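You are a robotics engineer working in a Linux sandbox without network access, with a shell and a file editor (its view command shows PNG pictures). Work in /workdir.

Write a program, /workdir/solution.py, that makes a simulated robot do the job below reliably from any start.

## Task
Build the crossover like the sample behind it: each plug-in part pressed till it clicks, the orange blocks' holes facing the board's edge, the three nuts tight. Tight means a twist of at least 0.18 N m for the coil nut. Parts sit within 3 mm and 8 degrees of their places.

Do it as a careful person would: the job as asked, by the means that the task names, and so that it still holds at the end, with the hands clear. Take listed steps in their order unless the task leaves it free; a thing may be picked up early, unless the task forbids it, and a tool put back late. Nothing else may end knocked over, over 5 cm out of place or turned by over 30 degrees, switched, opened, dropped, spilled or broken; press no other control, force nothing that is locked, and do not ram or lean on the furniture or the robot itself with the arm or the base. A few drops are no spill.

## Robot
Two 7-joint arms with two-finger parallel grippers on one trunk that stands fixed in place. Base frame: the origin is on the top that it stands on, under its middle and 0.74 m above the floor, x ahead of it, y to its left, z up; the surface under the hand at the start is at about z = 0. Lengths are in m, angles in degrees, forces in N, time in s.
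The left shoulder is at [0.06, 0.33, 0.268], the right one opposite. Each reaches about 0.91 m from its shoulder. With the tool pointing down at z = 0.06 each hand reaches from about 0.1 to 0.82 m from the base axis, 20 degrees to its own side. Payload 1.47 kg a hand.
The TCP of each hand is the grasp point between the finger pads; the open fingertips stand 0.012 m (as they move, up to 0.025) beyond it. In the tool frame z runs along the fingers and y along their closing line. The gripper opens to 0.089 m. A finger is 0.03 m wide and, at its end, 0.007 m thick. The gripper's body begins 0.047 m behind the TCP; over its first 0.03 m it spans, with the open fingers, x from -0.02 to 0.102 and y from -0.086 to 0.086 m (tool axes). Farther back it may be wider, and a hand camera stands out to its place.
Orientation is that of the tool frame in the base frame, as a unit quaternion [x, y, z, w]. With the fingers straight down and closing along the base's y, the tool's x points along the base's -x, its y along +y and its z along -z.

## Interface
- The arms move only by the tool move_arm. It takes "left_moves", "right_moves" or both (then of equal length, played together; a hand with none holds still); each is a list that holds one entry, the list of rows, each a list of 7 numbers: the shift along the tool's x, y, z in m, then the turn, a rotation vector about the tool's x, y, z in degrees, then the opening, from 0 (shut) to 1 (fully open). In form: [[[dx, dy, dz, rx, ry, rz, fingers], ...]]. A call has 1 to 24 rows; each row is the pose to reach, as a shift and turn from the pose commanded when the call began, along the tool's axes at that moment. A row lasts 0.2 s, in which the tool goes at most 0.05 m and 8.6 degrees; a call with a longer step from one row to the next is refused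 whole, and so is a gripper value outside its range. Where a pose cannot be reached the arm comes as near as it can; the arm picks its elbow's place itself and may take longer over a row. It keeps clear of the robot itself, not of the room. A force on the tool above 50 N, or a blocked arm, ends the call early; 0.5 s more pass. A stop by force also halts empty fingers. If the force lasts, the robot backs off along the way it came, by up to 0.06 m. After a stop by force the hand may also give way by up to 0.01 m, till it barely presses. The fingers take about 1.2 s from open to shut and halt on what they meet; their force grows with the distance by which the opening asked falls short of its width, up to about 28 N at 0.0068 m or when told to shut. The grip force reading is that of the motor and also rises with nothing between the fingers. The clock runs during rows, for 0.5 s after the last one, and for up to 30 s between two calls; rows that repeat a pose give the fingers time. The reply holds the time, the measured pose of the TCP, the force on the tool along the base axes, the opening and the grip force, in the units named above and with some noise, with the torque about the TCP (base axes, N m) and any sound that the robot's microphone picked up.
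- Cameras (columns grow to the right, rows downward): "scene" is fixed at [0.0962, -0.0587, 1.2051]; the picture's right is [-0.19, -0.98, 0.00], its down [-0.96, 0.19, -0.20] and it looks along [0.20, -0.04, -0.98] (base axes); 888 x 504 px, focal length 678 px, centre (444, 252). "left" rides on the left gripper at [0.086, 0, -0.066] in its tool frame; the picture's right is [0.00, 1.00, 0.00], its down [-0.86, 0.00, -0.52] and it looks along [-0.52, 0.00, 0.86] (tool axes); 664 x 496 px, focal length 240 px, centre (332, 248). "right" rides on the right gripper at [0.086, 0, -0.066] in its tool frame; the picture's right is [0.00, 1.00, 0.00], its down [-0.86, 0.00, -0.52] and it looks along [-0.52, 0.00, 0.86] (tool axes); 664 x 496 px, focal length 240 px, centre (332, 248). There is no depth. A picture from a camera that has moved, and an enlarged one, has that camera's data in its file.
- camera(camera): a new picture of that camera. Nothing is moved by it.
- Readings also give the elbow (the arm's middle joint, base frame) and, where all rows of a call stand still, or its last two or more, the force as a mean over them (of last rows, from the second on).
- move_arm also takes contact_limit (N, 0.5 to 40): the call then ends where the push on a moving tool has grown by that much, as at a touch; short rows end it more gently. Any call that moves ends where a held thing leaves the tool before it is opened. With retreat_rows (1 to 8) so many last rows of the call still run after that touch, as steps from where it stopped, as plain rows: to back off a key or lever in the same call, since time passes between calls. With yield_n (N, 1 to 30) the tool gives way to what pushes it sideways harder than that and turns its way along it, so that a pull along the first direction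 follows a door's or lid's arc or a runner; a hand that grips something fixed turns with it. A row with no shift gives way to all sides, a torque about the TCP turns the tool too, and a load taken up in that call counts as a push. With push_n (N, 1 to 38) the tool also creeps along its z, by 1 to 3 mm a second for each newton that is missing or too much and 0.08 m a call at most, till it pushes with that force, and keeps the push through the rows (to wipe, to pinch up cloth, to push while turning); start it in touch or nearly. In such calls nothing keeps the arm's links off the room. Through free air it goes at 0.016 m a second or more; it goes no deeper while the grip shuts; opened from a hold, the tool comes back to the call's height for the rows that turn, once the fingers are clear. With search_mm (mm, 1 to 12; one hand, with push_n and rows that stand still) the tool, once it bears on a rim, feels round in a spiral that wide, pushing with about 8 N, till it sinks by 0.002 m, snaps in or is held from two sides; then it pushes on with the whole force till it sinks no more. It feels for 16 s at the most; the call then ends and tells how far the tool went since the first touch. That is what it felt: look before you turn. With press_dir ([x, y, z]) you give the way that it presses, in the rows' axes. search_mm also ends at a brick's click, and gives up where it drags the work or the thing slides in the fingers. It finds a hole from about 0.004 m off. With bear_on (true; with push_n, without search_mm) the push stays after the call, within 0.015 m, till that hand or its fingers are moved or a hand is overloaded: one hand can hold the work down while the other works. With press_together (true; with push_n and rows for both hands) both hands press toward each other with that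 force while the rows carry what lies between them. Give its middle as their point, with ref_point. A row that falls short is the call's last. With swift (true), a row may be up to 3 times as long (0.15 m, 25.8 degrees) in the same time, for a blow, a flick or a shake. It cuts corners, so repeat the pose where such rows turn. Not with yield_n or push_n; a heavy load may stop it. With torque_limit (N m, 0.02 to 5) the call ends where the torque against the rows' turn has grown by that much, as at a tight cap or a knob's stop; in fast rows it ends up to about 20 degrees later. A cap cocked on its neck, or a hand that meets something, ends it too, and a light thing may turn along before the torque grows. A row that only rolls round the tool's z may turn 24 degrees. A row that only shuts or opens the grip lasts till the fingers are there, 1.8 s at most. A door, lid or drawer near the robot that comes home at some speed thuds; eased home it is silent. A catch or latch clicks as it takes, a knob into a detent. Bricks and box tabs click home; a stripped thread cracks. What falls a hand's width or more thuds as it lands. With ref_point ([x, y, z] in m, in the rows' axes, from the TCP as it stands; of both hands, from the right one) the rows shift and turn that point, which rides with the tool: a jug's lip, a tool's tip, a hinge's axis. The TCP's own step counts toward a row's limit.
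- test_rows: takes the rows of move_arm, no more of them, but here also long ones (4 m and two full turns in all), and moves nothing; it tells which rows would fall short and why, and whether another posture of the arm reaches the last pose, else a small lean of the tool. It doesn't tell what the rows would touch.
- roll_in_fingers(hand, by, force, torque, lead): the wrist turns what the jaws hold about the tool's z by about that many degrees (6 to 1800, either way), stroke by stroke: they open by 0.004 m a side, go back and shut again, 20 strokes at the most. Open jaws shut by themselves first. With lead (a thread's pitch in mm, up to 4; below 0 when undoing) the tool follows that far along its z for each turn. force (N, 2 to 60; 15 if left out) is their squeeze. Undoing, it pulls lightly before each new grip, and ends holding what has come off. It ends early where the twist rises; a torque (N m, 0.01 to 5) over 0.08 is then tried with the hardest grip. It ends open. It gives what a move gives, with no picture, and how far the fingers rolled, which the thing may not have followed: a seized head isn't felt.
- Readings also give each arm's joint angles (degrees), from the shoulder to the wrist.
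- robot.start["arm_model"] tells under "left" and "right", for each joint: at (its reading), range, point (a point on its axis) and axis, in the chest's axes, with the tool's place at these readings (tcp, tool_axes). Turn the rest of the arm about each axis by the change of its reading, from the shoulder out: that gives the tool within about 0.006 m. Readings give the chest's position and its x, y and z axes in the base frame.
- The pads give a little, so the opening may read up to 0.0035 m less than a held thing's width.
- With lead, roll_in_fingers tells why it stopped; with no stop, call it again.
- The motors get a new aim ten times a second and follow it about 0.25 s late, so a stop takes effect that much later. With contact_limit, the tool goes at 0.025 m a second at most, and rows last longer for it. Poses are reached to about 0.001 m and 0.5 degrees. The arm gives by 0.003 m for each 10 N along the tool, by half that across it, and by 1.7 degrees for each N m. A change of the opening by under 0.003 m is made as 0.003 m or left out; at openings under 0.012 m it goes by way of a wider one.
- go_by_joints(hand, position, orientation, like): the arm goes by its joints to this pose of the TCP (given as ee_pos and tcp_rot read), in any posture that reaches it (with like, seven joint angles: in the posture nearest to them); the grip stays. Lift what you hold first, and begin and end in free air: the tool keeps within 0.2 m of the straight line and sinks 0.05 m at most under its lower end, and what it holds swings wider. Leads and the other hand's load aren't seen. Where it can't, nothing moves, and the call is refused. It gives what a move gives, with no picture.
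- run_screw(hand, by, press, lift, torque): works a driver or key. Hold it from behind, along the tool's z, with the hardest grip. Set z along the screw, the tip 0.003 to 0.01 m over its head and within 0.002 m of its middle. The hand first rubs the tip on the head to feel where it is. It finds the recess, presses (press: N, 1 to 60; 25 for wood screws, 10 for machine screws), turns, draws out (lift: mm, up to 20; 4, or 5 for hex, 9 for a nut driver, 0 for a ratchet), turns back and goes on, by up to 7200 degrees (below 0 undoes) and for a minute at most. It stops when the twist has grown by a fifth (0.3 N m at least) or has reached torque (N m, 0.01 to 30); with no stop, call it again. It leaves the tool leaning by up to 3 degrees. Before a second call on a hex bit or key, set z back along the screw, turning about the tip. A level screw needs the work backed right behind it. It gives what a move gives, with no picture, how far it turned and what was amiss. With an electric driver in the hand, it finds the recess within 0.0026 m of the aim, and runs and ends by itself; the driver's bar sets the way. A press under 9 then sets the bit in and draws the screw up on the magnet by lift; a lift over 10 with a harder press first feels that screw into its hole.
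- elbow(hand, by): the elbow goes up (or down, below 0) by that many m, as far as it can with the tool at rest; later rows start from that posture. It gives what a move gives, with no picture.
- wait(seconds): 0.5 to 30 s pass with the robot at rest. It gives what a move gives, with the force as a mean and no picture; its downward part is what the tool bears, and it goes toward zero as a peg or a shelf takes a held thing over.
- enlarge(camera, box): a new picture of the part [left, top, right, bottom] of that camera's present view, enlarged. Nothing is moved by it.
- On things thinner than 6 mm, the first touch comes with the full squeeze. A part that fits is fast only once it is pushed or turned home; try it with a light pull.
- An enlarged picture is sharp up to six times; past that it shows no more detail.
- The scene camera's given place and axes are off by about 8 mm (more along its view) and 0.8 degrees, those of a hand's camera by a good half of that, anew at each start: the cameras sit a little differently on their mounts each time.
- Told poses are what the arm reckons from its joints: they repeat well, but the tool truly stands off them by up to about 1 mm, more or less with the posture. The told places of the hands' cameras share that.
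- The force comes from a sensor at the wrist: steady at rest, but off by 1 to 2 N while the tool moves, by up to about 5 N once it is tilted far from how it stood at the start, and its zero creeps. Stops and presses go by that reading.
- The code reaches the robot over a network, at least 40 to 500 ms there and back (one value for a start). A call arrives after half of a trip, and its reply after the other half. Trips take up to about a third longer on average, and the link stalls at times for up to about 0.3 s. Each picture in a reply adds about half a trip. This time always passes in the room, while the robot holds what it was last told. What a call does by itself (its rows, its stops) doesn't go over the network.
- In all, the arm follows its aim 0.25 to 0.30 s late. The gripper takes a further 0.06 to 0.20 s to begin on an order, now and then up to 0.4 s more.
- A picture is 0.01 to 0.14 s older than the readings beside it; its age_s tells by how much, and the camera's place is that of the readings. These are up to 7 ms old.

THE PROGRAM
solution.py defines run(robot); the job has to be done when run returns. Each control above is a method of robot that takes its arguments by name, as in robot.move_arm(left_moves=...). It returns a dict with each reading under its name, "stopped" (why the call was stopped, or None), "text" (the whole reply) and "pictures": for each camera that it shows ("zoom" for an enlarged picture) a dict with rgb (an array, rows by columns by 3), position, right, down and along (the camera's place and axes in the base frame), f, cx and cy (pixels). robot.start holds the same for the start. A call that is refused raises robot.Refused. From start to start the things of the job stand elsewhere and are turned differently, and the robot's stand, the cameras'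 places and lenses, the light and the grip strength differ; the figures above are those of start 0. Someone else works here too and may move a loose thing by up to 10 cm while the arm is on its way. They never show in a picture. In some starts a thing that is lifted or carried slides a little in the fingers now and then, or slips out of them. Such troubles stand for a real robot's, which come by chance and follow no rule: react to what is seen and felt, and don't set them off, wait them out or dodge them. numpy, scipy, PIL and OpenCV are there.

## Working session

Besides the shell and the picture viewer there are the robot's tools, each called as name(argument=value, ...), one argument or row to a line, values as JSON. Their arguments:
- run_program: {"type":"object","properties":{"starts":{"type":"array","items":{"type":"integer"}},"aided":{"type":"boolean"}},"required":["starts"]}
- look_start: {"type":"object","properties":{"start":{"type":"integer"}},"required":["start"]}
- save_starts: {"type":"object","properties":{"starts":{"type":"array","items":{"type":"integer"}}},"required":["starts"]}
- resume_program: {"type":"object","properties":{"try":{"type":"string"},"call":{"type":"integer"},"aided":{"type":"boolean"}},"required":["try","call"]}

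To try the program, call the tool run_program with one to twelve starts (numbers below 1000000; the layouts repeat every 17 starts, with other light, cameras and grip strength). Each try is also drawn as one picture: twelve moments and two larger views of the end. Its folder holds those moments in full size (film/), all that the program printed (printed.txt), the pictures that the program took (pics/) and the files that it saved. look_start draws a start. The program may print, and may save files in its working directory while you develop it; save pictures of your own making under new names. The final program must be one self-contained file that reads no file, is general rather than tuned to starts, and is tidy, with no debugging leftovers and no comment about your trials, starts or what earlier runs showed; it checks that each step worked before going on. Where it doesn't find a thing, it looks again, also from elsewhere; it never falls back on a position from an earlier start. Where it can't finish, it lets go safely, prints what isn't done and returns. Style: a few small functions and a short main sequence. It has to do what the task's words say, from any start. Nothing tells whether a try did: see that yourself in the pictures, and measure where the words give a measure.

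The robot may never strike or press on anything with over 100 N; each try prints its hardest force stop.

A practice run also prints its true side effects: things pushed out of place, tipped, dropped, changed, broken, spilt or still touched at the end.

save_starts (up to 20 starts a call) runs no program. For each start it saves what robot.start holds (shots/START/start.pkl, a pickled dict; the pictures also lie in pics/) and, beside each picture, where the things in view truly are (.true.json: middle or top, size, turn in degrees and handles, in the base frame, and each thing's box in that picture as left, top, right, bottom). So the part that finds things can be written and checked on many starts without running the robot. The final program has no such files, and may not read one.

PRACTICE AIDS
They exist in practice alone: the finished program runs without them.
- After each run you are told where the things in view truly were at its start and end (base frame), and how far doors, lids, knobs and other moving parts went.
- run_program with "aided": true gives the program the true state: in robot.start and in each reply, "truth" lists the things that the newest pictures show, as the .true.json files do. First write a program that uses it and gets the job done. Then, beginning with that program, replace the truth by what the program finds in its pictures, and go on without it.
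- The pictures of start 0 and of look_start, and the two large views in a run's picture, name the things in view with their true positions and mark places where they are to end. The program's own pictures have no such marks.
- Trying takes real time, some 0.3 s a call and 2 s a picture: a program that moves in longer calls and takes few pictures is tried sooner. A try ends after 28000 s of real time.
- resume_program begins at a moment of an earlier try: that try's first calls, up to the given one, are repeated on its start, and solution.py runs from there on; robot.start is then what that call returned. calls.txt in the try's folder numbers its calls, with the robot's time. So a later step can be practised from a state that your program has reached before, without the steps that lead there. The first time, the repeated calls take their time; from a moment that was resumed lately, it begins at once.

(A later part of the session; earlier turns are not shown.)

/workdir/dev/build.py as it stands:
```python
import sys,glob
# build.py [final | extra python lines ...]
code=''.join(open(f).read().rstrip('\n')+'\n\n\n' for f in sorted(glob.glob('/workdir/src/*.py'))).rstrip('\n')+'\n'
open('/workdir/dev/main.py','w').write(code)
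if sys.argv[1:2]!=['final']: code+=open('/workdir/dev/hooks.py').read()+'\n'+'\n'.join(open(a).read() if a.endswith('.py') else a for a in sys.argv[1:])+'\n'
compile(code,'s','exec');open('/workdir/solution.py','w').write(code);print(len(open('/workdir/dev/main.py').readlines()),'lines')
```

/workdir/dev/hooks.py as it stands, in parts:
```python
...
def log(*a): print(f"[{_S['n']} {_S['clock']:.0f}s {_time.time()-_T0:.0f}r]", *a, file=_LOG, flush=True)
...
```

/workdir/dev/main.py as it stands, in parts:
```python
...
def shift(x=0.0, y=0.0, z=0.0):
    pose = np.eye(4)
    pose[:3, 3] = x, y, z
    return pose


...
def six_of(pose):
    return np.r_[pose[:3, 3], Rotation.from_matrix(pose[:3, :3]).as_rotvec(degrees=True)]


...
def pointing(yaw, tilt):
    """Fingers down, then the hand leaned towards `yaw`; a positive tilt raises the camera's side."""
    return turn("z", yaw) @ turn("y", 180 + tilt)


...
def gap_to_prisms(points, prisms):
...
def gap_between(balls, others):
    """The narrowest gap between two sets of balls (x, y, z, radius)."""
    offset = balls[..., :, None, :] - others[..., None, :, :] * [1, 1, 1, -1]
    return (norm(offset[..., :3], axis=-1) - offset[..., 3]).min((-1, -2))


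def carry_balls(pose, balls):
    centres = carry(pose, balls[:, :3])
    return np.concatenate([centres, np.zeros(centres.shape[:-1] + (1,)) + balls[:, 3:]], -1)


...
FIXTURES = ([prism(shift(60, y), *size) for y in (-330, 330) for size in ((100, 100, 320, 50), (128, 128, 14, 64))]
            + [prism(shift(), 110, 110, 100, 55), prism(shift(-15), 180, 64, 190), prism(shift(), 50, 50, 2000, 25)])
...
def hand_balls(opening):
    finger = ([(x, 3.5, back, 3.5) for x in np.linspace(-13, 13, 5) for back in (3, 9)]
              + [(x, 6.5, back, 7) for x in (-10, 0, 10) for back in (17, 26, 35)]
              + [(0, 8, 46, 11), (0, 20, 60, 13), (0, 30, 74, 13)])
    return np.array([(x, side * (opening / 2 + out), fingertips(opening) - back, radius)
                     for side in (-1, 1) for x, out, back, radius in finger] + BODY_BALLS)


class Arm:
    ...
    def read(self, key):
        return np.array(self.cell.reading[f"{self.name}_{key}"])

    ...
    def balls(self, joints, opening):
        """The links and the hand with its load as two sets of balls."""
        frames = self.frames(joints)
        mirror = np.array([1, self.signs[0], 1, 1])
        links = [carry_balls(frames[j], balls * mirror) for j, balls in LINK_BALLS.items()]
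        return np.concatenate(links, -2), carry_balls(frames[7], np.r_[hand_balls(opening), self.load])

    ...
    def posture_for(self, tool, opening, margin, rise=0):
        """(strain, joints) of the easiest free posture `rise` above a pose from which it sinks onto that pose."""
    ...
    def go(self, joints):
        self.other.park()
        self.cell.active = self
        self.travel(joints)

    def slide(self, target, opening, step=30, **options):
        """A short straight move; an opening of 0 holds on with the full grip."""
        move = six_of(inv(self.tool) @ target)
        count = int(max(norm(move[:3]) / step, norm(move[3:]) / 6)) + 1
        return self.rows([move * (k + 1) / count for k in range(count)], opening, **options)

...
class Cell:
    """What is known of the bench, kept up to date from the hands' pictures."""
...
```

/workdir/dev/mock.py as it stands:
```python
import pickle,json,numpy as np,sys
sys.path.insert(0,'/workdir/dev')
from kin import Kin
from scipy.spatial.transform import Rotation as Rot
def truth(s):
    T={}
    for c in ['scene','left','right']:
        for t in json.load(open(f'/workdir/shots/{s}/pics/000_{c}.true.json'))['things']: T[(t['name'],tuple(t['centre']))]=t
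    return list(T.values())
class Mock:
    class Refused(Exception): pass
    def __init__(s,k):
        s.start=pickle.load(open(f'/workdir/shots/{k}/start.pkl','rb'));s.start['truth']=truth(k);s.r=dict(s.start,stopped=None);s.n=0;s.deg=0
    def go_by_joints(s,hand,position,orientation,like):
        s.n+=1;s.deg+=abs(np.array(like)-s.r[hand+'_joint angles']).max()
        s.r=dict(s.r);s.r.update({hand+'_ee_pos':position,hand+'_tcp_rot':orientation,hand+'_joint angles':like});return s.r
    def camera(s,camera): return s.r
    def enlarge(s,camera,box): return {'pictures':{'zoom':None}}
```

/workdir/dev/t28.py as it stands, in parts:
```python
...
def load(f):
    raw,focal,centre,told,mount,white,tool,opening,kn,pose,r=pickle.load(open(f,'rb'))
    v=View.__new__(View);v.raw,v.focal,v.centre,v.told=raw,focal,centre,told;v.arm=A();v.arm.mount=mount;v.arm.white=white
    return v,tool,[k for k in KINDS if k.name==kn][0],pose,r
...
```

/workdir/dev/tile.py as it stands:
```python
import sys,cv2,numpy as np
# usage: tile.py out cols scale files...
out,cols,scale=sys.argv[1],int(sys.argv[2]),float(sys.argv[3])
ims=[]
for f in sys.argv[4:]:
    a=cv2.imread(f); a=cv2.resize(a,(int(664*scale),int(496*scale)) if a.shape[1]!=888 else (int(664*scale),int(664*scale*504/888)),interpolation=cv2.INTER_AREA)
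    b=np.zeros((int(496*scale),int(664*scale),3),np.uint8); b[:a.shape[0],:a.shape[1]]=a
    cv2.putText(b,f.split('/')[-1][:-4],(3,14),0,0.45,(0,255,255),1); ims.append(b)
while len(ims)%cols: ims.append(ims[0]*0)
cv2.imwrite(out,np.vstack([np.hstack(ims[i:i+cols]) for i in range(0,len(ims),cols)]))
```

View /workdir/view/a.png

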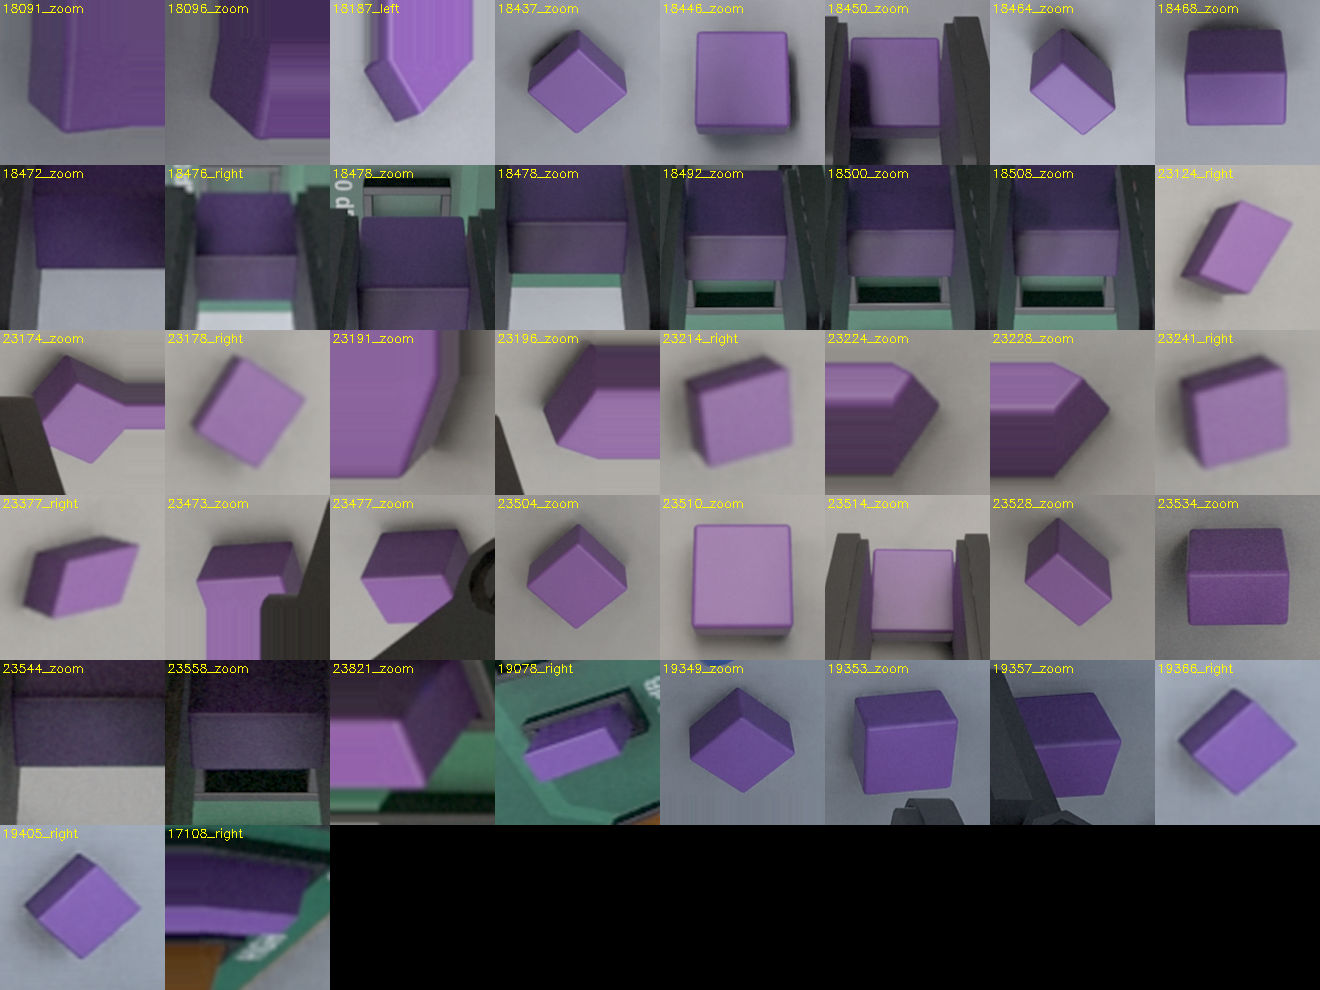

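```bash
cd /workdir; for s in 18 19 23; do echo "#### $s"; grep -B4 'TROUBLE' runs/020_start$s/log.txt | grep -v 'likely\|^--\|  seat\|steered\|== fill' | cut -c1-190 | uniq -f3; done
```

```text
#### 18
[248 376s 400r]   pressed True
[255 384s 410r] inspected [494.  147.5   6. ] x7.9 top[-0.1  1.  -0. ] flips 1 [('power res', array([-0. ,  0.5, -0. ]), -172.0, 90)]
[255 384s 410r] TROUBLE found no way to bring the power resistor to its place
[457 638s 682r]    . move_arm right 9 [ 232.3 -141.5   48.9] F [-0.8, -0.9, 0.0] w20.9 j7 -72 ['stopped in row 5 (right hand): touch']
[460 640s 686r]   held [-0.9 -0.5 23.3] trim [-0.1  0.1 -0.2] d [0.  0.  0.  0.1] score 0.82 w 20.9 [('level lin', array([1.4, 1.2, 0.7]), 90.0, 90)]
[461 642s 688r] TROUBLE the level link does not go into its place
#### 19
[84 149s 149r] inspected [ 425.7 -456.4    6. ] x47.8 top[-0.7  0.7 -0. ] flips 1 [('power res', array([-0.7,  0.4, -0. ]), -132.0, 90)]
[84 149s 149r] plan 0.3s left FLIP tilt 60 w 48/64 to [ 280. -400.] q [-74.  69.  17.  52.  67.  15. -93.]
[101 179s 168r]   held [-8.8  0.3 26.8] trim [ 0.  -0.7  0.8] d [0.1 0.3 0.2 1.4] score 0.46 w 48.1 [('power res', array([-1. ,  0.8,  0.2]), -132.0, 90)]
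[102 181s 169r]    . move_arm left  [ 410.6 -445.4   96.8] F [0.2, -0.4, 0.3] w24.8 j7 92 ['stopped in row 3 (left hand): the held thing left the tool; the commanded pose is now the measured
[113 203s 183r] TROUBLE the power resistor is no longer there
[118 209s 192r] inspected [ 358.2 -409.1    8. ] x-28.4 top[-0.5 -0.9  0. ] flips 1 [('terminal ', array([-0.2,  0.1,  0. ]), -28.0, 90)]
[118 209s 192r] TROUBLE found no way to bring the terminal block to its place
[203 336s 342r] inspected [ 158.5 -167.1   12.5] x133.0 top[0.7 0.7 0. ] flips 1 [('round cap', array([-0.5, -0.9,  0.5]), -137.0, 90)]
[203 336s 344r] plan 1.2s left FLIP tilt 60 w 25/41 to [ 140. -140.] q [-53.  20.  -5. 129. -81.  58. 144.]
[215 358s 363r]   held [-7.6  2.  17.7] trim [-0.2 -0.3 -0.2] d [ 0.   2.   0.1 -1.6] score 0.41 w 24.8 [('round cap', array([ 1.9, -2. ,  0.1]), -43.0, 90)]
[216 360s 365r]    . move_arm left  [ 165.1 -159.3   94.6] F [0.2, -0.7, 0.2] w0.0 j7 -144 ['stopped in row 3 (left hand): the held thing left the tool; the commanded pose is now the measure
[226 378s 383r] TROUBLE the round capacitor is no longer there
[282 473s 481r]   pressed True
[292 488s 497r] inspected [ 243.  -470.3    8. ] x-143.9 top[-0.6  0.8  0. ] flips 1 [('terminal ', array([0. , 0.3, 0. ]), -144.0, 90)]
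[292 488s 497r] TROUBLE found no way to bring the terminal block to its place
[369 616s 614r] REFUSED go_by_joints it found no way there; nothing moved {'position': [0.46, -0.32, 0.17], 'like': [28.85, -24.3, -19.44, 161.17, 77.58, -0.53, -59.6]}
[369 616s 614r] REFUSED go_by_joints it found no way there; nothing moved {'position': [0.45, -0.38, 0.19], 'like': [24.63, -30.28, -22.53, 161.97, 91.74, -4.11, -62.21]}
[369 616s 615r] REFUSED go_by_joints it found no way there; nothing moved {'position': [0.48, -0.36, 0.21], 'like': [31.98, -25.83, -23.04, 156.24, 87.26, -10.94, -60.77]}
[369 616s 615r] REFUSED go_by_joints it found no way there; nothing moved {'position': [0.47, -0.32, 0.2], 'like': [27.85, -29.07, -21.83, 160.31, 78.75, 3.66, -63.42]}
[369 616s 615r] TROUBLE the arm refused every way
#### 23
[136 230s 220r] inspected [ 232.2 -254.9   12.5] x74.8 top[-1.   0.3 -0. ] flips 1 [('round cap', array([0.8, 1.9, 0.5]), -15.0, 90)]
[136 230s 221r] plan 1.1s right FLIP tilt 60 w 25/41 to [ 220. -320.] q [164.  37. -39. 166. 153. -35. -15.]
[139 238s 231r] TROUBLE found no free way for the arm
[159 274s 268r] TROUBLE found no power resistor where one seemed to be
[603 947s 975r] inspected [ 232.4 -254.8   12.5] x74.7 top[-1.   0.3 -0. ] flips 1 [('round cap', array([0.6, 1.8, 0.5]), -15.0, 90)]
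[603 947s 977r] plan 1.5s right FLIP tilt 60 w 25/41 to [ 280. -280.] q [161.  36. -37. 166. 151. -35. -12.]
[606 954s 984r] TROUBLE found no free way for the arm
[641 1014s 1029r] inspected [ 219.1 -361.4    6. ] x149.8 top[-0.5 -0.9 -0. ] flips 1 [('power res', array([-0.1,  1.4, -0. ]), -30.0, 90)]
[641 1014s 1030r] plan 0.5s right FLIP tilt 60 w 48/64 to [ 220. -360.] q [ -86.   31.    1.  150. -145.  -59.    0.]
[667 1060s 1058r]    . move_arm right 6 [ 210.1 -377.2   71.8] F [-0.7, 0.1, 0.4] w64.0 j7 -4 ["right hand out of reach, approached as far as the arm can: row 2 (row 2: the arm would meet th
[668 1062s 1059r] TROUBLE the fingers met something on their way to the power resistor
[692 1098s 1094r] inspected [ 219.2 -361.5    6. ] x149.7 top[-0.5 -0.9 -0. ] flips 1 [('power res', array([-0.2,  1.5, -0. ]), -30.0, 90)]
[692 1098s 1094r] plan 0.7s right FLIP tilt 60 w 48/64 to [ 220. -360.] q [ -87.   31.    1.  150. -145.  -59.    0.]
[711 1132s 1123r]    . move_arm right 6 [ 210.3 -377.    70.3] F [-0.7, 0.1, 0.2] w64.0 j7 -4 ["right hand out of reach, approached as far as the arm can: row 2 (row 2: the arm would meet th
[712 1134s 1125r] TROUBLE the fingers met something on their way to the power resistor
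[737 1173s 1163r] inspected [ 232.4 -254.9   12.5] x74.7 top[-1.   0.3 -0. ] flips 1 [('round cap', array([0.6, 1.9, 0.5]), -15.0, 90)]
[737 1173s 1165r] plan 2.0s right FLIP tilt 60 w 25/41 to [ 380. -260.] q [163.  37. -39. 166. 153. -35. -15.]
[740 1181s 1177r] TROUBLE found no free way for the arm
[801 1282s 1307r] REFUSED go_by_joints it found no way there; nothing moved {'position': [0.25, -0.08, 0.2], 'like': [116.64, -25.03, -47.26, 151.69, 77.3, -0.42, -38.01]}
[801 1282s 1308r] REFUSED go_by_joints it found no way there; nothing moved {'position': [0.21, -0.07, 0.21], 'like': [97.53, -25.91, -37.93, 151.42, 42.62, 29.13, -90.08]}
[801 1282s 1308r] REFUSED go_by_joints it found no way there; nothing moved {'position': [0.21, -0.07, 0.21], 'like': [100.01, -24.57, -38.94, 151.88, 48.75, 25.44, -84.37]}
[801 1282s 1309r] REFUSED go_by_joints it found no way there; nothing moved {'position': [0.18, -0.08, 0.23], 'like': [102.35, -26.95, -38.4, 150.42, 40.32, 29.34, -88.65]}
[801 1282s 1309r] TROUBLE the arm refused every way
```

```bash
cd /workdir && cat > solution.py <<'E'
import numpy as np
np.set_printoptions(precision=2,suppress=True)
def run(robot):
    p0=np.array(robot.start['right_ee_pos'])*1e3;tot=np.zeros(3)
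    def mv(tag,d,n=1,**k):
        nonlocal tot
        r=robot.move_arm(right_moves=[[[*(np.array(d)*(i+1)/n/1e3),0,0,0,0] for i in range(n)]],**k);tot=tot+np.array(d)*[-1,1,-1]
        a=np.array(r['right_ee_pos'])*1e3-p0-tot;r2=robot.wait(seconds=0.5);b=np.array(r2['right_ee_pos'])*1e3-p0-tot
        print(tag,d,a[:3],b[:3],r['stopped'])
        return r
    mv('up',[0,0,-4])
    for d in ([0,0,0],[0,0,0],[.5,0,0],[.5,0,0],[-.5,0,0],[-.5,0,0],[0,.5,0],[0,.5,0],[0,-1,0],[0,0,-5],[0,0,5],[0,0,-5],[0,0,5]): mv('',d)
    r=robot.move_arm(right_moves=[[[0,0,0,0,0,0,0]]*3],push_n=25,search_mm=3)
    print(r['clock']-robot.start['clock'],np.array(r['right_ee_pos'])*1e3-p0,r['right_contact_force'],[l for l in r['text'].split('\n') if not l.startswith(('left_','right_','chest'))])
    print([(t['name'],t['centre'],t['yaw']) for t in robot.camera(camera='right')['truth'] if 'board' in t['name']])
E
```

```text
(no output)
```

resume_program(
  try="020_start17",
  call=331,
  aided=true,
)

```text
start 17: the program ran to its end; ended at 576 s after 30 calls; force stops 0; side effects: xo terminal is still touched; picture: runs/021_start17/film.png
truly, at the start (base frame, m): crossover board middle [0.253, -0.121, 0.026], turned -89.0 degrees; large coil middle [0.107, -0.129, 0.016], turned -177.0 degrees; medium coil middle [0.178, 0.098, 0.014], turned 33.0 degrees; small coil middle [0.165, 0.265, 0.011], turned 178.0 degrees; coil nut middle [0.372, 0.061, 0.009], turned -75.0 degrees; coil nut middle [0.272, 0.158, 0.009], turned -109.0 degrees; coil nut middle [0.401, 0.27, 0.009], turned -167.0 degrees; round capacitor middle [0.339, -0.521, 0.013], turned 37.0 degrees; film capacitor middle [0.371, -0.349, 0.009], turned 159.0 degrees; film capacitor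 middle [0.423, -0.497, 0.007], turned -168.0 degrees; power resistor middle [0.153, -0.379, 0.006], turned -31.0 degrees; power resistor middle [0.429, 0.182, 0.006], turned -16.0 degrees; terminal block middle [0.107, -0.243, 0.011], turned -88.0 degrees; terminal block middle [0.278, -0.323, 0.011], turned -101.0 degrees; terminal block middle [0.295, -0.366, 0.008], turned -167.0 degrees; level link middle [0.349, -0.585, 0.007], turned -33.0 degrees
truly, at the end (base frame, m): crossover board middle [0.253, -0.122, 0.026], turned -89.0 degrees; large coil middle [0.107, -0.129, 0.016], turned -177.0 degrees; medium coil middle [0.178, 0.098, 0.014], turned 33.0 degrees; small coil middle [0.165, 0.265, 0.011], turned 178.0 degrees; coil nut middle [0.372, 0.061, 0.009], turned -75.0 degrees; coil nut middle [0.272, 0.158, 0.009], turned -109.0 degrees; coil nut middle [0.401, 0.27, 0.009], turned -167.0 degrees; film capacitor middle [0.241, -0.11, 0.025], turned -89.0 degrees; film capacitor middle [0.423, -0.497, 0.007], turned -168.0 degrees; power resistor middle [0.153, -0.379, 0.006], turned -31.0 degrees; power resistor middle [0.429, 0.182, 0.006], turned -16.0 degrees; terminal block middle [0.107, -0.243, 0.011], turned -88.0 degrees; terminal block middle [0.182, -0.053, 0.021], turned -88.0 degrees; terminal block middle [0.183, -0.105, 0.021], turned -89.0 degrees; sample crossover middle [0.549, -0.1, 0.082], turned -77.0 degrees
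up [0, 0, -4] [ 0.6 -0.9 -0.3] [ 0.5 -0.6 -0.1] None
 [0, 0, 0] [ 0.5 -0.6 -0.1] [ 0.5 -0.6 -0.1] None
 [0, 0, 0] [ 0.5 -0.6 -0.1] [ 0.5 -0.6 -0.1] None
 [0.5, 0, 0] [-0.  -0.8 -0.4] [-0.  -0.8 -0.4] None
 [0.5, 0, 0] [ 0.5 -0.8 -0.4] [ 0.5 -0.8 -0.4] None
 [-0.5, 0, 0] [-0.  -0.8 -0.4] [-0.  -0.8 -0.4] None
 [-0.5, 0, 0] [-0.5 -0.8 -0.4] [-0.5 -0.8 -0.4] None
 [0, 0.5, 0] [ 0.3 -0.8 -0.4] [ 0.3 -0.8 -0.3] None
 [0, 0.5, 0] [ 0.3 -0.6 -0.3] [ 0.3 -0.6 -0.3] None
 [0, -1, 0] [ 0.4 -0.7 -0.3] [ 0.4 -0.7 -0.3] None
 [0, 0, -5] [ 0.2 -0.5  0. ] [ 0.1 -0.7  0. ] None
 [0, 0, 5] [ 0.2 -0.8  0.1] [ 0.1 -0.7  0.3] None
 [0, 0, -5] [ 0.1 -0.6 -0.6] [ 0.2 -0.6 -0.7] None
 [0, 0, 5] [ 0.4 -0.9  0.3] [ 0.3 -0.7  0.4] None
40.0 [ 0.8 -0.8 -1.4] [-0.8, 1.2, 0.5] ['clock: 576.0', "right joints allow a turn about the tool's z of: [330.0, -100.0]", 'the right tool went since the first touch: [0.0003, -0.001, -0.0011]', 'heard: snap', 'stopped in row 3 (right hand): it sank and bears again, or is held from two sides; the commanded pose is now the measured one']
[('crossover board', [0.253, -0.122, 0.026], -89.0)]
```

```bash
cd /workdir && cat runs/021_start17/calls.txt | head -3; cat runs/021_start17/calls.txt | sed -n '328,334p'; sed -n '328,334p' runs/020_start17/calls.txt; ls runs/021_start17 runs/021_start17/pics | head -20; python - <<'E'
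import json,glob
for f in sorted(glob.glob('/workdir/runs/021_start17/pics/*right.json')): print(f[-16:],json.load(open(f)).get('position'))
E
```

```text
1 1.2 s move_arm
2 2.7 s move_arm
3 6.5 s go_by_joints
328 531.8 s camera
329 533.1 s move_arm
330 534.5 s wait
331 536.0 s move_arm
332 537.1 s move_arm
333 538.4 s wait
334 539.4 s move_arm
328 534.8 s camera
329 536.0 s move_arm
330 537.4 s wait
331 539.1 s move_arm
332 540.2 s move_arm
333 541.5 s wait
334 541.7 s enlarge
runs/021_start17:
calls.txt
film
film.png
pics
printed.txt
solution.py

runs/021_start17/pics:
409_right.json
409_right.png
s/409_right.json [0.1, -0.1061, 0.1117]
```

```bash
cd /workdir && cat > solution.py <<'E'
import numpy as np
np.set_printoptions(precision=2,suppress=True)
def run(robot):
    def show(tag,r): print(tag,r['clock'],np.array(r['right_ee_pos'])*1e3,r['right_contact_force'],r['right_grip_width'],[l[:110] for l in r['text'].split('\n') if not l.startswith(('left_','right_','right j','chest','clock'))])
    def tr(): print([(t['name'][:5],t['centre'],t['yaw'],t['tilt']) for t in robot.camera(camera='right')['truth'] if 'board' in t['name'] or abs(t['centre'][1]+.104)<.01 and t['centre'][0]<.2 and t['centre'][0]>.17])
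    def mv(tag,d,n=1,**k):
        r=robot.move_arm(right_moves=[[[*(np.array(d)*(i+1)/n/1e3),0,0,0,0] for i in range(n)]],**k);show(tag,r);return r
    show('start',robot.start);tr()
    for off in ([1.5,0],[-3,0],[1.5,1.8]):
        mv('up',[0,0,-8]);mv('off',[*off,0]);mv('down',[0,0,12],6,contact_limit=4);tr()
        r=mv('search',[0,0,0],3,push_n=8,search_mm=3);tr()
E
```

```text
(no output)
```

resume_program(
  try="020_start17",
  call=331,
  aided=true,
)

```text
start 17: the program ran to its end; ended at 576 s after 19 calls; force stops 0; side effects: xo terminal is still touched; picture: runs/022_start17/film.png
truly, at the start (base frame, m): crossover board middle [0.253, -0.121, 0.026], turned -89.0 degrees; large coil middle [0.107, -0.129, 0.016], turned -177.0 degrees; medium coil middle [0.178, 0.098, 0.014], turned 33.0 degrees; small coil middle [0.165, 0.265, 0.011], turned 178.0 degrees; coil nut middle [0.372, 0.061, 0.009], turned -75.0 degrees; coil nut middle [0.272, 0.158, 0.009], turned -109.0 degrees; coil nut middle [0.401, 0.27, 0.009], turned -167.0 degrees; round capacitor middle [0.339, -0.521, 0.013], turned 37.0 degrees; film capacitor middle [0.371, -0.349, 0.009], turned 159.0 degrees; film capacitor middle [0.423, -0.497, 0.007], turned -168.0 degrees; power resistor middle [0.153, -0.379, 0.006], turned -31.0 degrees; power resistor middle [0.429, 0.182, 0.006], turned -16.0 degrees; terminal block middle [0.107, -0.243, 0.011], turned -88.0 degrees; terminal block middle [0.278, -0.323, 0.011], turned -101.0 degrees; terminal block middle [0.295, -0.366, 0.008], turned -167.0 degrees; level link middle [0.349, -0.585, 0.007], turned -33.0 degrees
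truly, at the end (base frame, m): crossover board middle [0.253, -0.122, 0.026], turned -89.0 degrees; large coil middle [0.107, -0.129, 0.016], turned -177.0 degrees; medium coil middle [0.178, 0.098, 0.014], turned 33.0 degrees; small coil middle [0.165, 0.265, 0.011], turned 178.0 degrees; coil nut middle [0.372, 0.061, 0.009], turned -75.0 degrees; coil nut middle [0.272, 0.158, 0.009], turned -109.0 degrees; coil nut middle [0.401, 0.27, 0.009], turned -167.0 degrees; round capacitor middle [0.053, -0.438, 0.013], turned -17.0 degrees; film capacitor middle [0.241, -0.11, 0.025], turned -89.0 degrees; film capacitor middle [0.423, -0.497, 0.007], turned -168.0 degrees; power resistor middle [0.153, -0.379, 0.006], turned -31.0 degrees; power resistor middle [0.429, 0.182, 0.006], turned -16.0 degrees; terminal block middle [0.107, -0.243, 0.011], turned -88.0 degrees; terminal block middle [0.182, -0.053, 0.021], turned -89.0 degrees; terminal block middle [0.184, -0.105, 0.022], turned -89.0 degrees; sample crossover middle [0.549, -0.1, 0.082], turned -77.0 degrees
start 536.0 [ 184.7 -103.9   45.3] [0.1, 0.3, 0.2] 0.0241 ['stopped in row 4 (right hand): the force on the tool changed by as much as was asked; the commanded pose now l']
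[('cross', [0.253, -0.122, 0.026], -89.0, 0), ('termi', [0.183, -0.105, 0.022], -89.0, 0)]
up 537.5 [ 185.  -104.8   53.3] [0.0, 0.4, -0.2] 0.0241 []
off 538.6 [ 183.  -105.1   53.2] [0.1, 0.4, -0.1] 0.0241 []
down 540.1 [ 183.  -104.4   49.8] [0.2, 0.2, 0.2] 0.0241 ['stopped in row 4 (right hand): the force on the tool changed by as much as was asked; the commanded pose now l']
[('cross', [0.253, -0.122, 0.026], -89.0, 0), ('termi', [0.181, -0.105, 0.027], -89.0, 0)]
search 550.5 [ 185.7 -104.7   45.3] [-1.0, 0.9, 1.5] 0.0241 ['the right tool went since the first touch: [0.0023, -0.0007, -0.0045]', 'stopped in row 3 (right hand): it sank and bears again, or is held from two sides; the commanded pose is now t']
[('cross', [0.253, -0.122, 0.026], -89.0, 0), ('termi', [0.184, -0.105, 0.022], -89.0, 1)]
up 551.9 [ 186.6 -104.6   53.1] [0.1, 0.2, -0.3] 0.0241 []
off 552.9 [ 188.5 -104.6   53. ] [0.1, 0.2, -0.2] 0.0241 []
down 554.3 [ 188.6 -104.5   50. ] [-0.1, 0.3, -0.2] 0.0241 ['stopped in row 4 (right hand): the force on the tool changed by as much as was asked; the commanded pose now l']
[('cross', [0.253, -0.122, 0.026], -89.0, 0), ('termi', [0.187, -0.105, 0.027], -89.0, 1)]
search 561.0 [ 185.  -104.4   45. ] [0.7, -0.3, 1.3] 0.0241 ['the right tool went since the first touch: [-0.0039, -0.0002, -0.0049]', 'stopped in row 3 (right hand): it sank and bears again, or is held from two sides; the commanded pose is now t']
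[('cross', [0.253, -0.122, 0.026], -89.0, 0), ('termi', [0.183, -0.105, 0.022], -89.0, 1)]
up 562.4 [ 185.1 -104.7   53.4] [-0.2, 0.3, -0.1] 0.0241 []
off 563.4 [ 183.9 -102.5   53.1] [-0.1, 0.1, -0.3] 0.0241 []
down 564.9 [ 183.8 -102.    49.5] [-0.2, 0.5, 1.2] 0.0241 ['stopped in row 4 (right hand): the force on the tool changed by as much as was asked; the commanded pose now l']
[('cross', [0.253, -0.122, 0.026], -89.0, 0), ('termi', [0.182, -0.102, 0.027], -89.0, 1)]
search 575.4 [ 186.  -104.8   45.1] [-0.8, 0.9, 1.4] 0.0241 ['the right tool went since the first touch: [0.0018, -0.0027, -0.0045]', 'stopped in row 3 (right hand): it sank and bears again, or is held from two sides; the commanded pose is now t']
[('cross', [0.253, -0.122, 0.026], -89.0, 0), ('termi', [0.184, -0.105, 0.022], -89.0, 1)]
```

```bash
cd /workdir && grep -h "would meet" runs/020_start23/log.txt | head -1 | cut -c100-400; grep -h "plan " runs/020_start19/log.txt | tail -1 | cut -c1-200;  grep -h "plan " runs/020_start23/log.txt | tail -1 | cut -c1-200; cat > dev/t30.py <<'E'
import sys,time,re,glob;sys.path.insert(0,'/workdir/dev')
from mock import *
exec(open('/workdir/dev/main.py').read());np.set_printoptions(precision=0,suppress=True,linewidth=200)
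m=Mock(0);c=Cell(m)
def gaps(a,q):
    q=np.array(q,float);links,hand=a.balls(q[None],40);links,hand=links[0],hand[0]
    fx=np.array(FIXTURES)
    g=lambda b:(gap_to_prisms(b,fx)-b[:,3]).min()
    return np.array([g(links[6:10]),g(links[10:14]),g(links[14:]),g(hand),gap_between(links[10:],links[:4]),gap_between(hand,links[:6]),gap_between(hand,links[6:11])])
print('fix:l3,l4,l5,hand | l4+ vs upper, hand vs upper, hand vs fore')
for q in ([116.45, -40.43, -64.82, 162.73, 155.79, -51.14, 78.0],[-86, 31, 1, 150, -145, -59, 0],[28.85, -24.3, -19.44, 161.17, 77.58, -0.53, -59.6],[116.64, -25.03, -47.26, 151.69, 77.3, -0.42, -38.01]): print('BAD',gaps(c.arms[1],q))
R=[]
for f in glob.glob('/workdir/runs/020*/log.txt'):
    for l in open(f):
        if ' plan ' in l:
            q=[float(x) for x in re.findall(r'-?\d+\.',l.split(' q ')[1])];R.append((gaps(c.arms[' right ' in l],q),q,f[-12:-8]+l.split()[0]))
for g,q,n in sorted(R,key=lambda r:r[0].min())[:14]: print(g,q,n)
E
python dev/t30.py
```

```text
ht hand out of reach, approached as far as the arm can: row 2 (row 2: the arm would meet the robot's body; short by 0.023 m and 0.0 degrees)"]
[360 601s 602r] plan 0.5s right FIT tilt 0 w 25/41 to [ 289.9 -130.1] q [ 15. -29. -37. 163. 155. -44. -75.]
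[779 1245s 1256r] plan 2.9s left SHIFT tilt 20 w 38/54 to [160.  80.] q [-146.  -41.   71.  159. -153.  -51.  -84.]
fix:l3,l4,l5,hand | l4+ vs upper, hand vs upper, hand vs fore
BAD [124.  93.  44.   9.  90.  58. 116.]
BAD [171. 170.  94.  42.  98.  36. 102.]
BAD [136.  63. 128. 222.  90. 253. 178.]
BAD [157. 110. 125. 131. 111. 319. 178.]
[123.  93.  43.   7.  90.  57. 116.] [116.0, -40.0, -65.0, 163.0, 156.0, -51.0, 78.0] rt17[145
[ 96.  54.  20.  20.  82. 108. 141.] [164.0, 37.0, -39.0, 166.0, 153.0, -35.0, -15.0] rt23[136
[ 92.  54.  20.  20.  82. 108. 141.] [163.0, 37.0, -39.0, 166.0, 153.0, -35.0, -15.0] rt23[737
[146. 129.  72.  20.  95. 224. 191.] [-67.0, -15.0, -5.0, 156.0, -2.0, 38.0, 54.0] rt19[256
[ 88.  53.  22.  21.  81. 111. 141.] [161.0, 36.0, -37.0, 166.0, 151.0, -35.0, -12.0] rt23[603
[134.  77.  66.  31.  97.  88. 116.] [-146.0, -41.0, 71.0, 159.0, -153.0, -51.0, -84.0] rt23[779
[159.  99.  97.  39.  99.  69.  31.] [-1.0, 92.0, -90.0, 158.0, 60.0, 147.0, 144.0] rt19[323
[171. 170.  94.  42.  98.  36. 102.] [-87.0, 31.0, 1.0, 150.0, -145.0, -59.0, 0.0] rt23[692
[171. 170.  94.  42.  98.  36. 102.] [-86.0, 31.0, 1.0, 150.0, -145.0, -59.0, 0.0] rt23[641
[128.  90.  50.  40.  90. 103. 128.] [15.0, -29.0, -37.0, 163.0, 155.0, -44.0, -75.0] rt19[360
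[111. 108.  41.  58. 214. 165.  49.] [-62.0, 72.0, -40.0, 44.0, 23.0, 131.0, 162.0] rt18[99
[ 58.  44.  58.  50. 148. 346. 191.] [-77.0, 8.0, -4.0, 130.0, 1.0, 42.0, -90.0] rt18[127
[186. 221. 139.  55. 205. 228. 110.] [34.0, 61.0, 51.0, 80.0, -15.0, 112.0, -144.0] rt19[231
[ 93. 124.  69.  57. 208. 376. 183.] [-76.0, 44.0, 1.0, 74.0, -0.0, 62.0, -63.0] rt18[334
```

```bash
cd /workdir && python - <<'E'
import sys;sys.path.insert(0,'dev')
from mock import *
for k in range(17):
    o=[]
    for t in truth(k):
        c=np.array(t['centre'])*1e3
        d=min(np.hypot(c[0]-60,abs(c[1])-330),np.hypot(c[0],c[1])-5)
        if d<135 and 'board' not in t['name']: o.append(f"{t['name'][:9]}({c[0]:.0f},{c[1]:.0f},{c[2]:.0f}) d{d:.0f} y{t['yaw']:.0f}")
    print(k,len(truth(k)),*o)
E
```

```text
0 16 small coi(165,265,11) d123 y178 power res(153,-379,6) d105 y-31 terminal (107,-243,11) d99 y-88
1 16
2 16
3 16 medium co(47,200,14) d131 y34 round cap(98,-73,13) d117 y-109
4 16 power res(142,-389,6) d101 y-78
5 16 round cap(128,233,13) d118 y-74
6 16 small coi(77,206,11) d125 y13
7 16 medium co(110,446,14) d126 y-58
8 16 large coi(63,114,16) d125 y-144 power res(178,-283,6) d127 y-17
9 16
10 16 film capa(129,-29,9) d127 y63
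11 16 power res(118,-55,6) d125 y-104
12 16 film capa(62,-248,7) d82 y-31
13 16 round cap(93,-435,13) d110 y-174
14 16 power res(77,-259,6) d73 y7 power res(68,-80,6) d100 y-140
15 16 small coi(87,226,11) d107 y-112
16 16
```

```bash
cd /workdir && cat > dev/exp2.py <<'E'
import re
def run(robot):
    c=Cell(robot)
    for a in c.arms: a.slide(shift(z=max(350-a.tool[2,3],0))@a.tool,30)
    fx=np.array(FIXTURES)
    for an,tgt,yaw,tilt,z in [(0,(60,-330),90,45,25),(0,(60,-330),60,20,25),(0,(60,-330),-90,-30,25),(0,(60,-330),-90,0,25),(0,(60,-330),90,60,60),(0,(0,0),20,45,25),(0,(0,0),200,0,25),(1,(0,0),-20,45,25),(1,(60,-330),180,0,25),(1,(60,-330),180,-30,25),(1,(60,-330),90,0,25),(1,(60,-330),0,30,25)]:
        a=c.arms[an];d=np.array([np.cos(np.radians(yaw)),np.sin(np.radians(yaw))])*(1 if tilt>0 or abs(yaw)<5 else -1)
        if an==1 and yaw==90: d=np.array([1.,0])
        f=None
        for D in (170,200,240,280):
            tool=shift(*np.array(tgt)+D*d,z+60)@pointing(yaw,tilt);f=a.posture_for(tool,30,20)
            if f: break
        if not f: log('none',an,tgt,yaw,tilt);continue
        try: a.go(f[1])
        except Trouble: continue
        T=a.tool;goals=[shift(*-d*k*D/26,-60)@T for k in range(24)]
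        rows=[[*six_of(inv(T)@g)[:3]/1e3,0,0,0,30/89] for g in goals]
        r=robot.test_rows(**{a.name+'_moves':[rows]});t=r['text'].replace('\n',' ')
        m=re.search(r'rows? (\d+)',t);k=int(m.group(1))-1 if m else 23
        hb=carry_balls(goals[k],hand_balls(30));g=gap_to_prisms(hb,fx)-hb[:,3]
        log(a.name,tgt,yaw,tilt,'q',f[1].round(),'first bad',k,'dist %.0f step %.0f'%(D-k*D/26,D/26),'gap %.0f'%g.min(),'ball',hand_balls(30)[g.argmin()],'|',t[:170])
E
python dev/build.py dev/exp2.py
```

```text
1329 lines
```

run_program(
  starts=[18],
  aided=true,
)

```text
start 18: the program ran to its end; ended at 83 s after 60 calls; force stops 0; side effects: none; picture: runs/023_start18/film.png
truly, at the start (base frame, m): crossover board middle [0.3, -0.1, 0.026], turned -90.0 degrees; large coil middle [0.136, 0.165, 0.016], turned -169.0 degrees; medium coil middle [0.461, -0.064, 0.014], turned -72.0 degrees; small coil middle [0.141, -0.031, 0.011], turned 171.0 degrees; coil nut middle [0.472, 0.046, 0.009], turned 90.0 degrees; coil nut middle [0.304, 0.097, 0.009], turned -6.0 degrees; coil nut middle [0.349, 0.107, 0.009], turned -78.0 degrees; round capacitor middle [0.298, -0.514, 0.013], turned -31.0 degrees; round capacitor middle [0.334, -0.299, 0.013], turned -10.0 degrees; film capacitor middle [0.218, -0.431, 0.009], turned 170.0 degrees; film capacitor middle [0.145, -0.105, 0.007], turned 14.0 degrees; power resistor middle [0.144, -0.449, 0.006], turned -141.0 degrees; power resistor middle [0.494, 0.148, 0.006], turned -172.0 degrees; terminal block middle [0.226, -0.306, 0.011], turned -102.0 degrees; terminal block middle [0.434, -0.338, 0.011], turned -103.0 degrees; terminal block middle [0.271, -0.452, 0.008], turned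 -76.0 degrees
truly, at the end (base frame, m): crossover board middle [0.3, -0.1, 0.026], turned -90.0 degrees; large coil middle [0.136, 0.165, 0.016], turned -169.0 degrees; medium coil middle [0.461, -0.064, 0.014], turned -72.0 degrees; small coil middle [0.141, -0.031, 0.011], turned 171.0 degrees; coil nut middle [0.472, 0.046, 0.009], turned 90.0 degrees; coil nut middle [0.304, 0.097, 0.009], turned -6.0 degrees; coil nut middle [0.349, 0.107, 0.009], turned -78.0 degrees; round capacitor middle [0.298, -0.514, 0.013], turned -31.0 degrees; round capacitor middle [0.334, -0.299, 0.013], turned -10.0 degrees; film capacitor middle [0.218, -0.431, 0.009], turned 170.0 degrees; film capacitor middle [0.145, -0.105, 0.007], turned 14.0 degrees; power resistor middle [0.144, -0.449, 0.006], turned -141.0 degrees; power resistor middle [0.494, 0.148, 0.006], turned -172.0 degrees; terminal block middle [0.226, -0.306, 0.011], turned -102.0 degrees; terminal block middle [0.434, -0.338, 0.011], turned -103.0 degrees; terminal block middle [0.271, -0.452, 0.008], turned -76.0 degrees
```

```bash
cd /workdir && cut -d' ' -f4- runs/023_start18/log.txt | cut -c1-330
```

```text
none 0 (60, -330) 90 45
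left (60, -330) 60 20 q [-62.   7. -10. 139. -34.  24.  78.] first bad 12 dist 129 step 9 gap -4 ball [ 92.   0. -83.  25.] | left hand would fall short: row 13, 14, 15, 16, 17, 18, 19, 20, 21, 22, 23, 24 (row 13: the arm would meet the robot's body; short by 0.008 m and 0.0 degrees; no clear po
none 0 (60, -330) -90 -30
none 0 (60, -330) -90 0
none 0 (60, -330) 90 60
left (0, 0) 20 45 q [-35.  -2.  -8. 152. -45.  64. 150.] first bad 16 dist 65 step 7 gap -25 ball [ 92.   0. -83.  25.] | left hand would fall short: row 17, 18, 19, 20, 21, 22, 23, 24 (row 17: the arm would meet the robot's body; short by 0.004 m and 0.0 degrees; no clear posture reaches th
left (0, 0) 200 0 q [-70. -20.   0. 164.   0.  37. -90.] first bad 16 dist 65 step 7 gap -44 ball [   0.    0. -135.   44.] | left hand would fall short: row 17, 18, 19, 20, 21, 22, 23, 24 (row 17: the arm would meet the robot's body; short by 0.008 m and 0.0 degrees; no clear posture reaches th
right (0, 0) -20 45 q [  36.   -2.    7.  152.   45.   64. -150.] first bad 16 dist 65 step 7 gap -25 ball [ 92.   0. -83.  25.] | right hand would fall short: row 17, 18, 19, 20, 21, 22, 23, 24 (row 17: the arm would meet the robot's body; short by 0.006 m and 0.0 degrees; no clear posture reaches t
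right (60, -330) 180 0 q [  59.  -23.  -46.  160.  154.  -39. -144.] first bad 7 dist 124 step 7 gap 15 ball [ -42.  -15. -112.   18.] | right hand would fall short: row 8, 9, 10, 11, 12, 13, 14, 15, 16, 17, 18, 19, 20, 21, 22, 23, 24 (row 8: the arm would meet the robot's body; short by 0.005 m and 0.0 de
right (60, -330) 180 -30 q [  0. -18.  -0. 161.  -0.  67.   0.] first bad 12 dist 92 step 7 gap 4 ball [-13.  -18.5  22.    3.5] | right hand would fall short: row 13, 14, 15, 16, 17, 18, 19, 20, 21, 22, 23, 24 (row 13: the arm would meet the robot's body; short by 0.003 m and 0.0 degrees; no clear p
right (60, -330) 90 0 q [ 59. -23. -46. 160. 154. -39. -54.] first bad 4 dist 144 step 7 gap 35 ball [  0.  45. -49.  13.] | right hand would fall short: row 5, 6, 7, 8, 9, 10, 11, 12, 13, 14, 15, 16, 17, 18, 19, 20, 21, 22, 23, 24 (row 5: the arm would meet the robot's body; short by 0.007 m a
right (60, -330) 0 30 q [  60.  -37.  -64.  159.  -28.   75. -153.] first bad 8 dist 118 step 7 gap 5 ball [ 92.   0. -83.  25.] | right hand would fall short: row 9, 10, 11, 12, 13, 14, 15, 16, 17, 18, 19, 20, 21, 22, 23, 24 (row 9: the arm would meet the robot's body; short by 0.007 m and 0.0 degre
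```

```bash
cd /workdir
python - <<'E'
import sys;sys.path.insert(0,'dev')
from mock import *
print(np.array(Mock(0).start['arm_model']['left']['range']).T)
for k in range(17):
    print(k,[(t['name'][:6],np.round(np.array(t['centre'][:2])*1e3).astype(int).tolist(),t['yaw']) for t in truth(k) if 'cross' in t['name']])
E
python dev/tile.py view/a.png 3 0.5 shots/{2,4,8,12,13,14}/pics/000_scene.png
```

```text
[[-175. -116. -175.   -3. -175.  -95. -175.]
 [ 175.  118.  175.  181.  175.  178.  175.]]
0 [('crosso', [253, -121], -89.0)]
1 [('crosso', [300, -100], -90.0)]
2 [('crosso', [300, -200], -90.0)]
3 [('crosso', [266, 26], -84.0)]
4 [('crosso', [273, -123], -92.0)]
5 [('crosso', [300, 300], -90.0)]
6 [('crosso', [263, -93], -170.0)]
7 [('crosso', [293, 99], -91.0)]
8 [('crosso', [281, -53], -92.0)]
9 [('crosso', [300, -100], -90.0)]
10 [('crosso', [308, 36], 97.0)]
11 [('crosso', [260, -272], -101.0)]
12 [('crosso', [264, 21], -86.0)]
13 [('crosso', [266, -284], -95.0)]
14 [('crosso', [247, -51], -89.0)]
15 [('crosso', [272, 83], -98.0)]
16 [('crosso', [223, -40], 175.0)]
```

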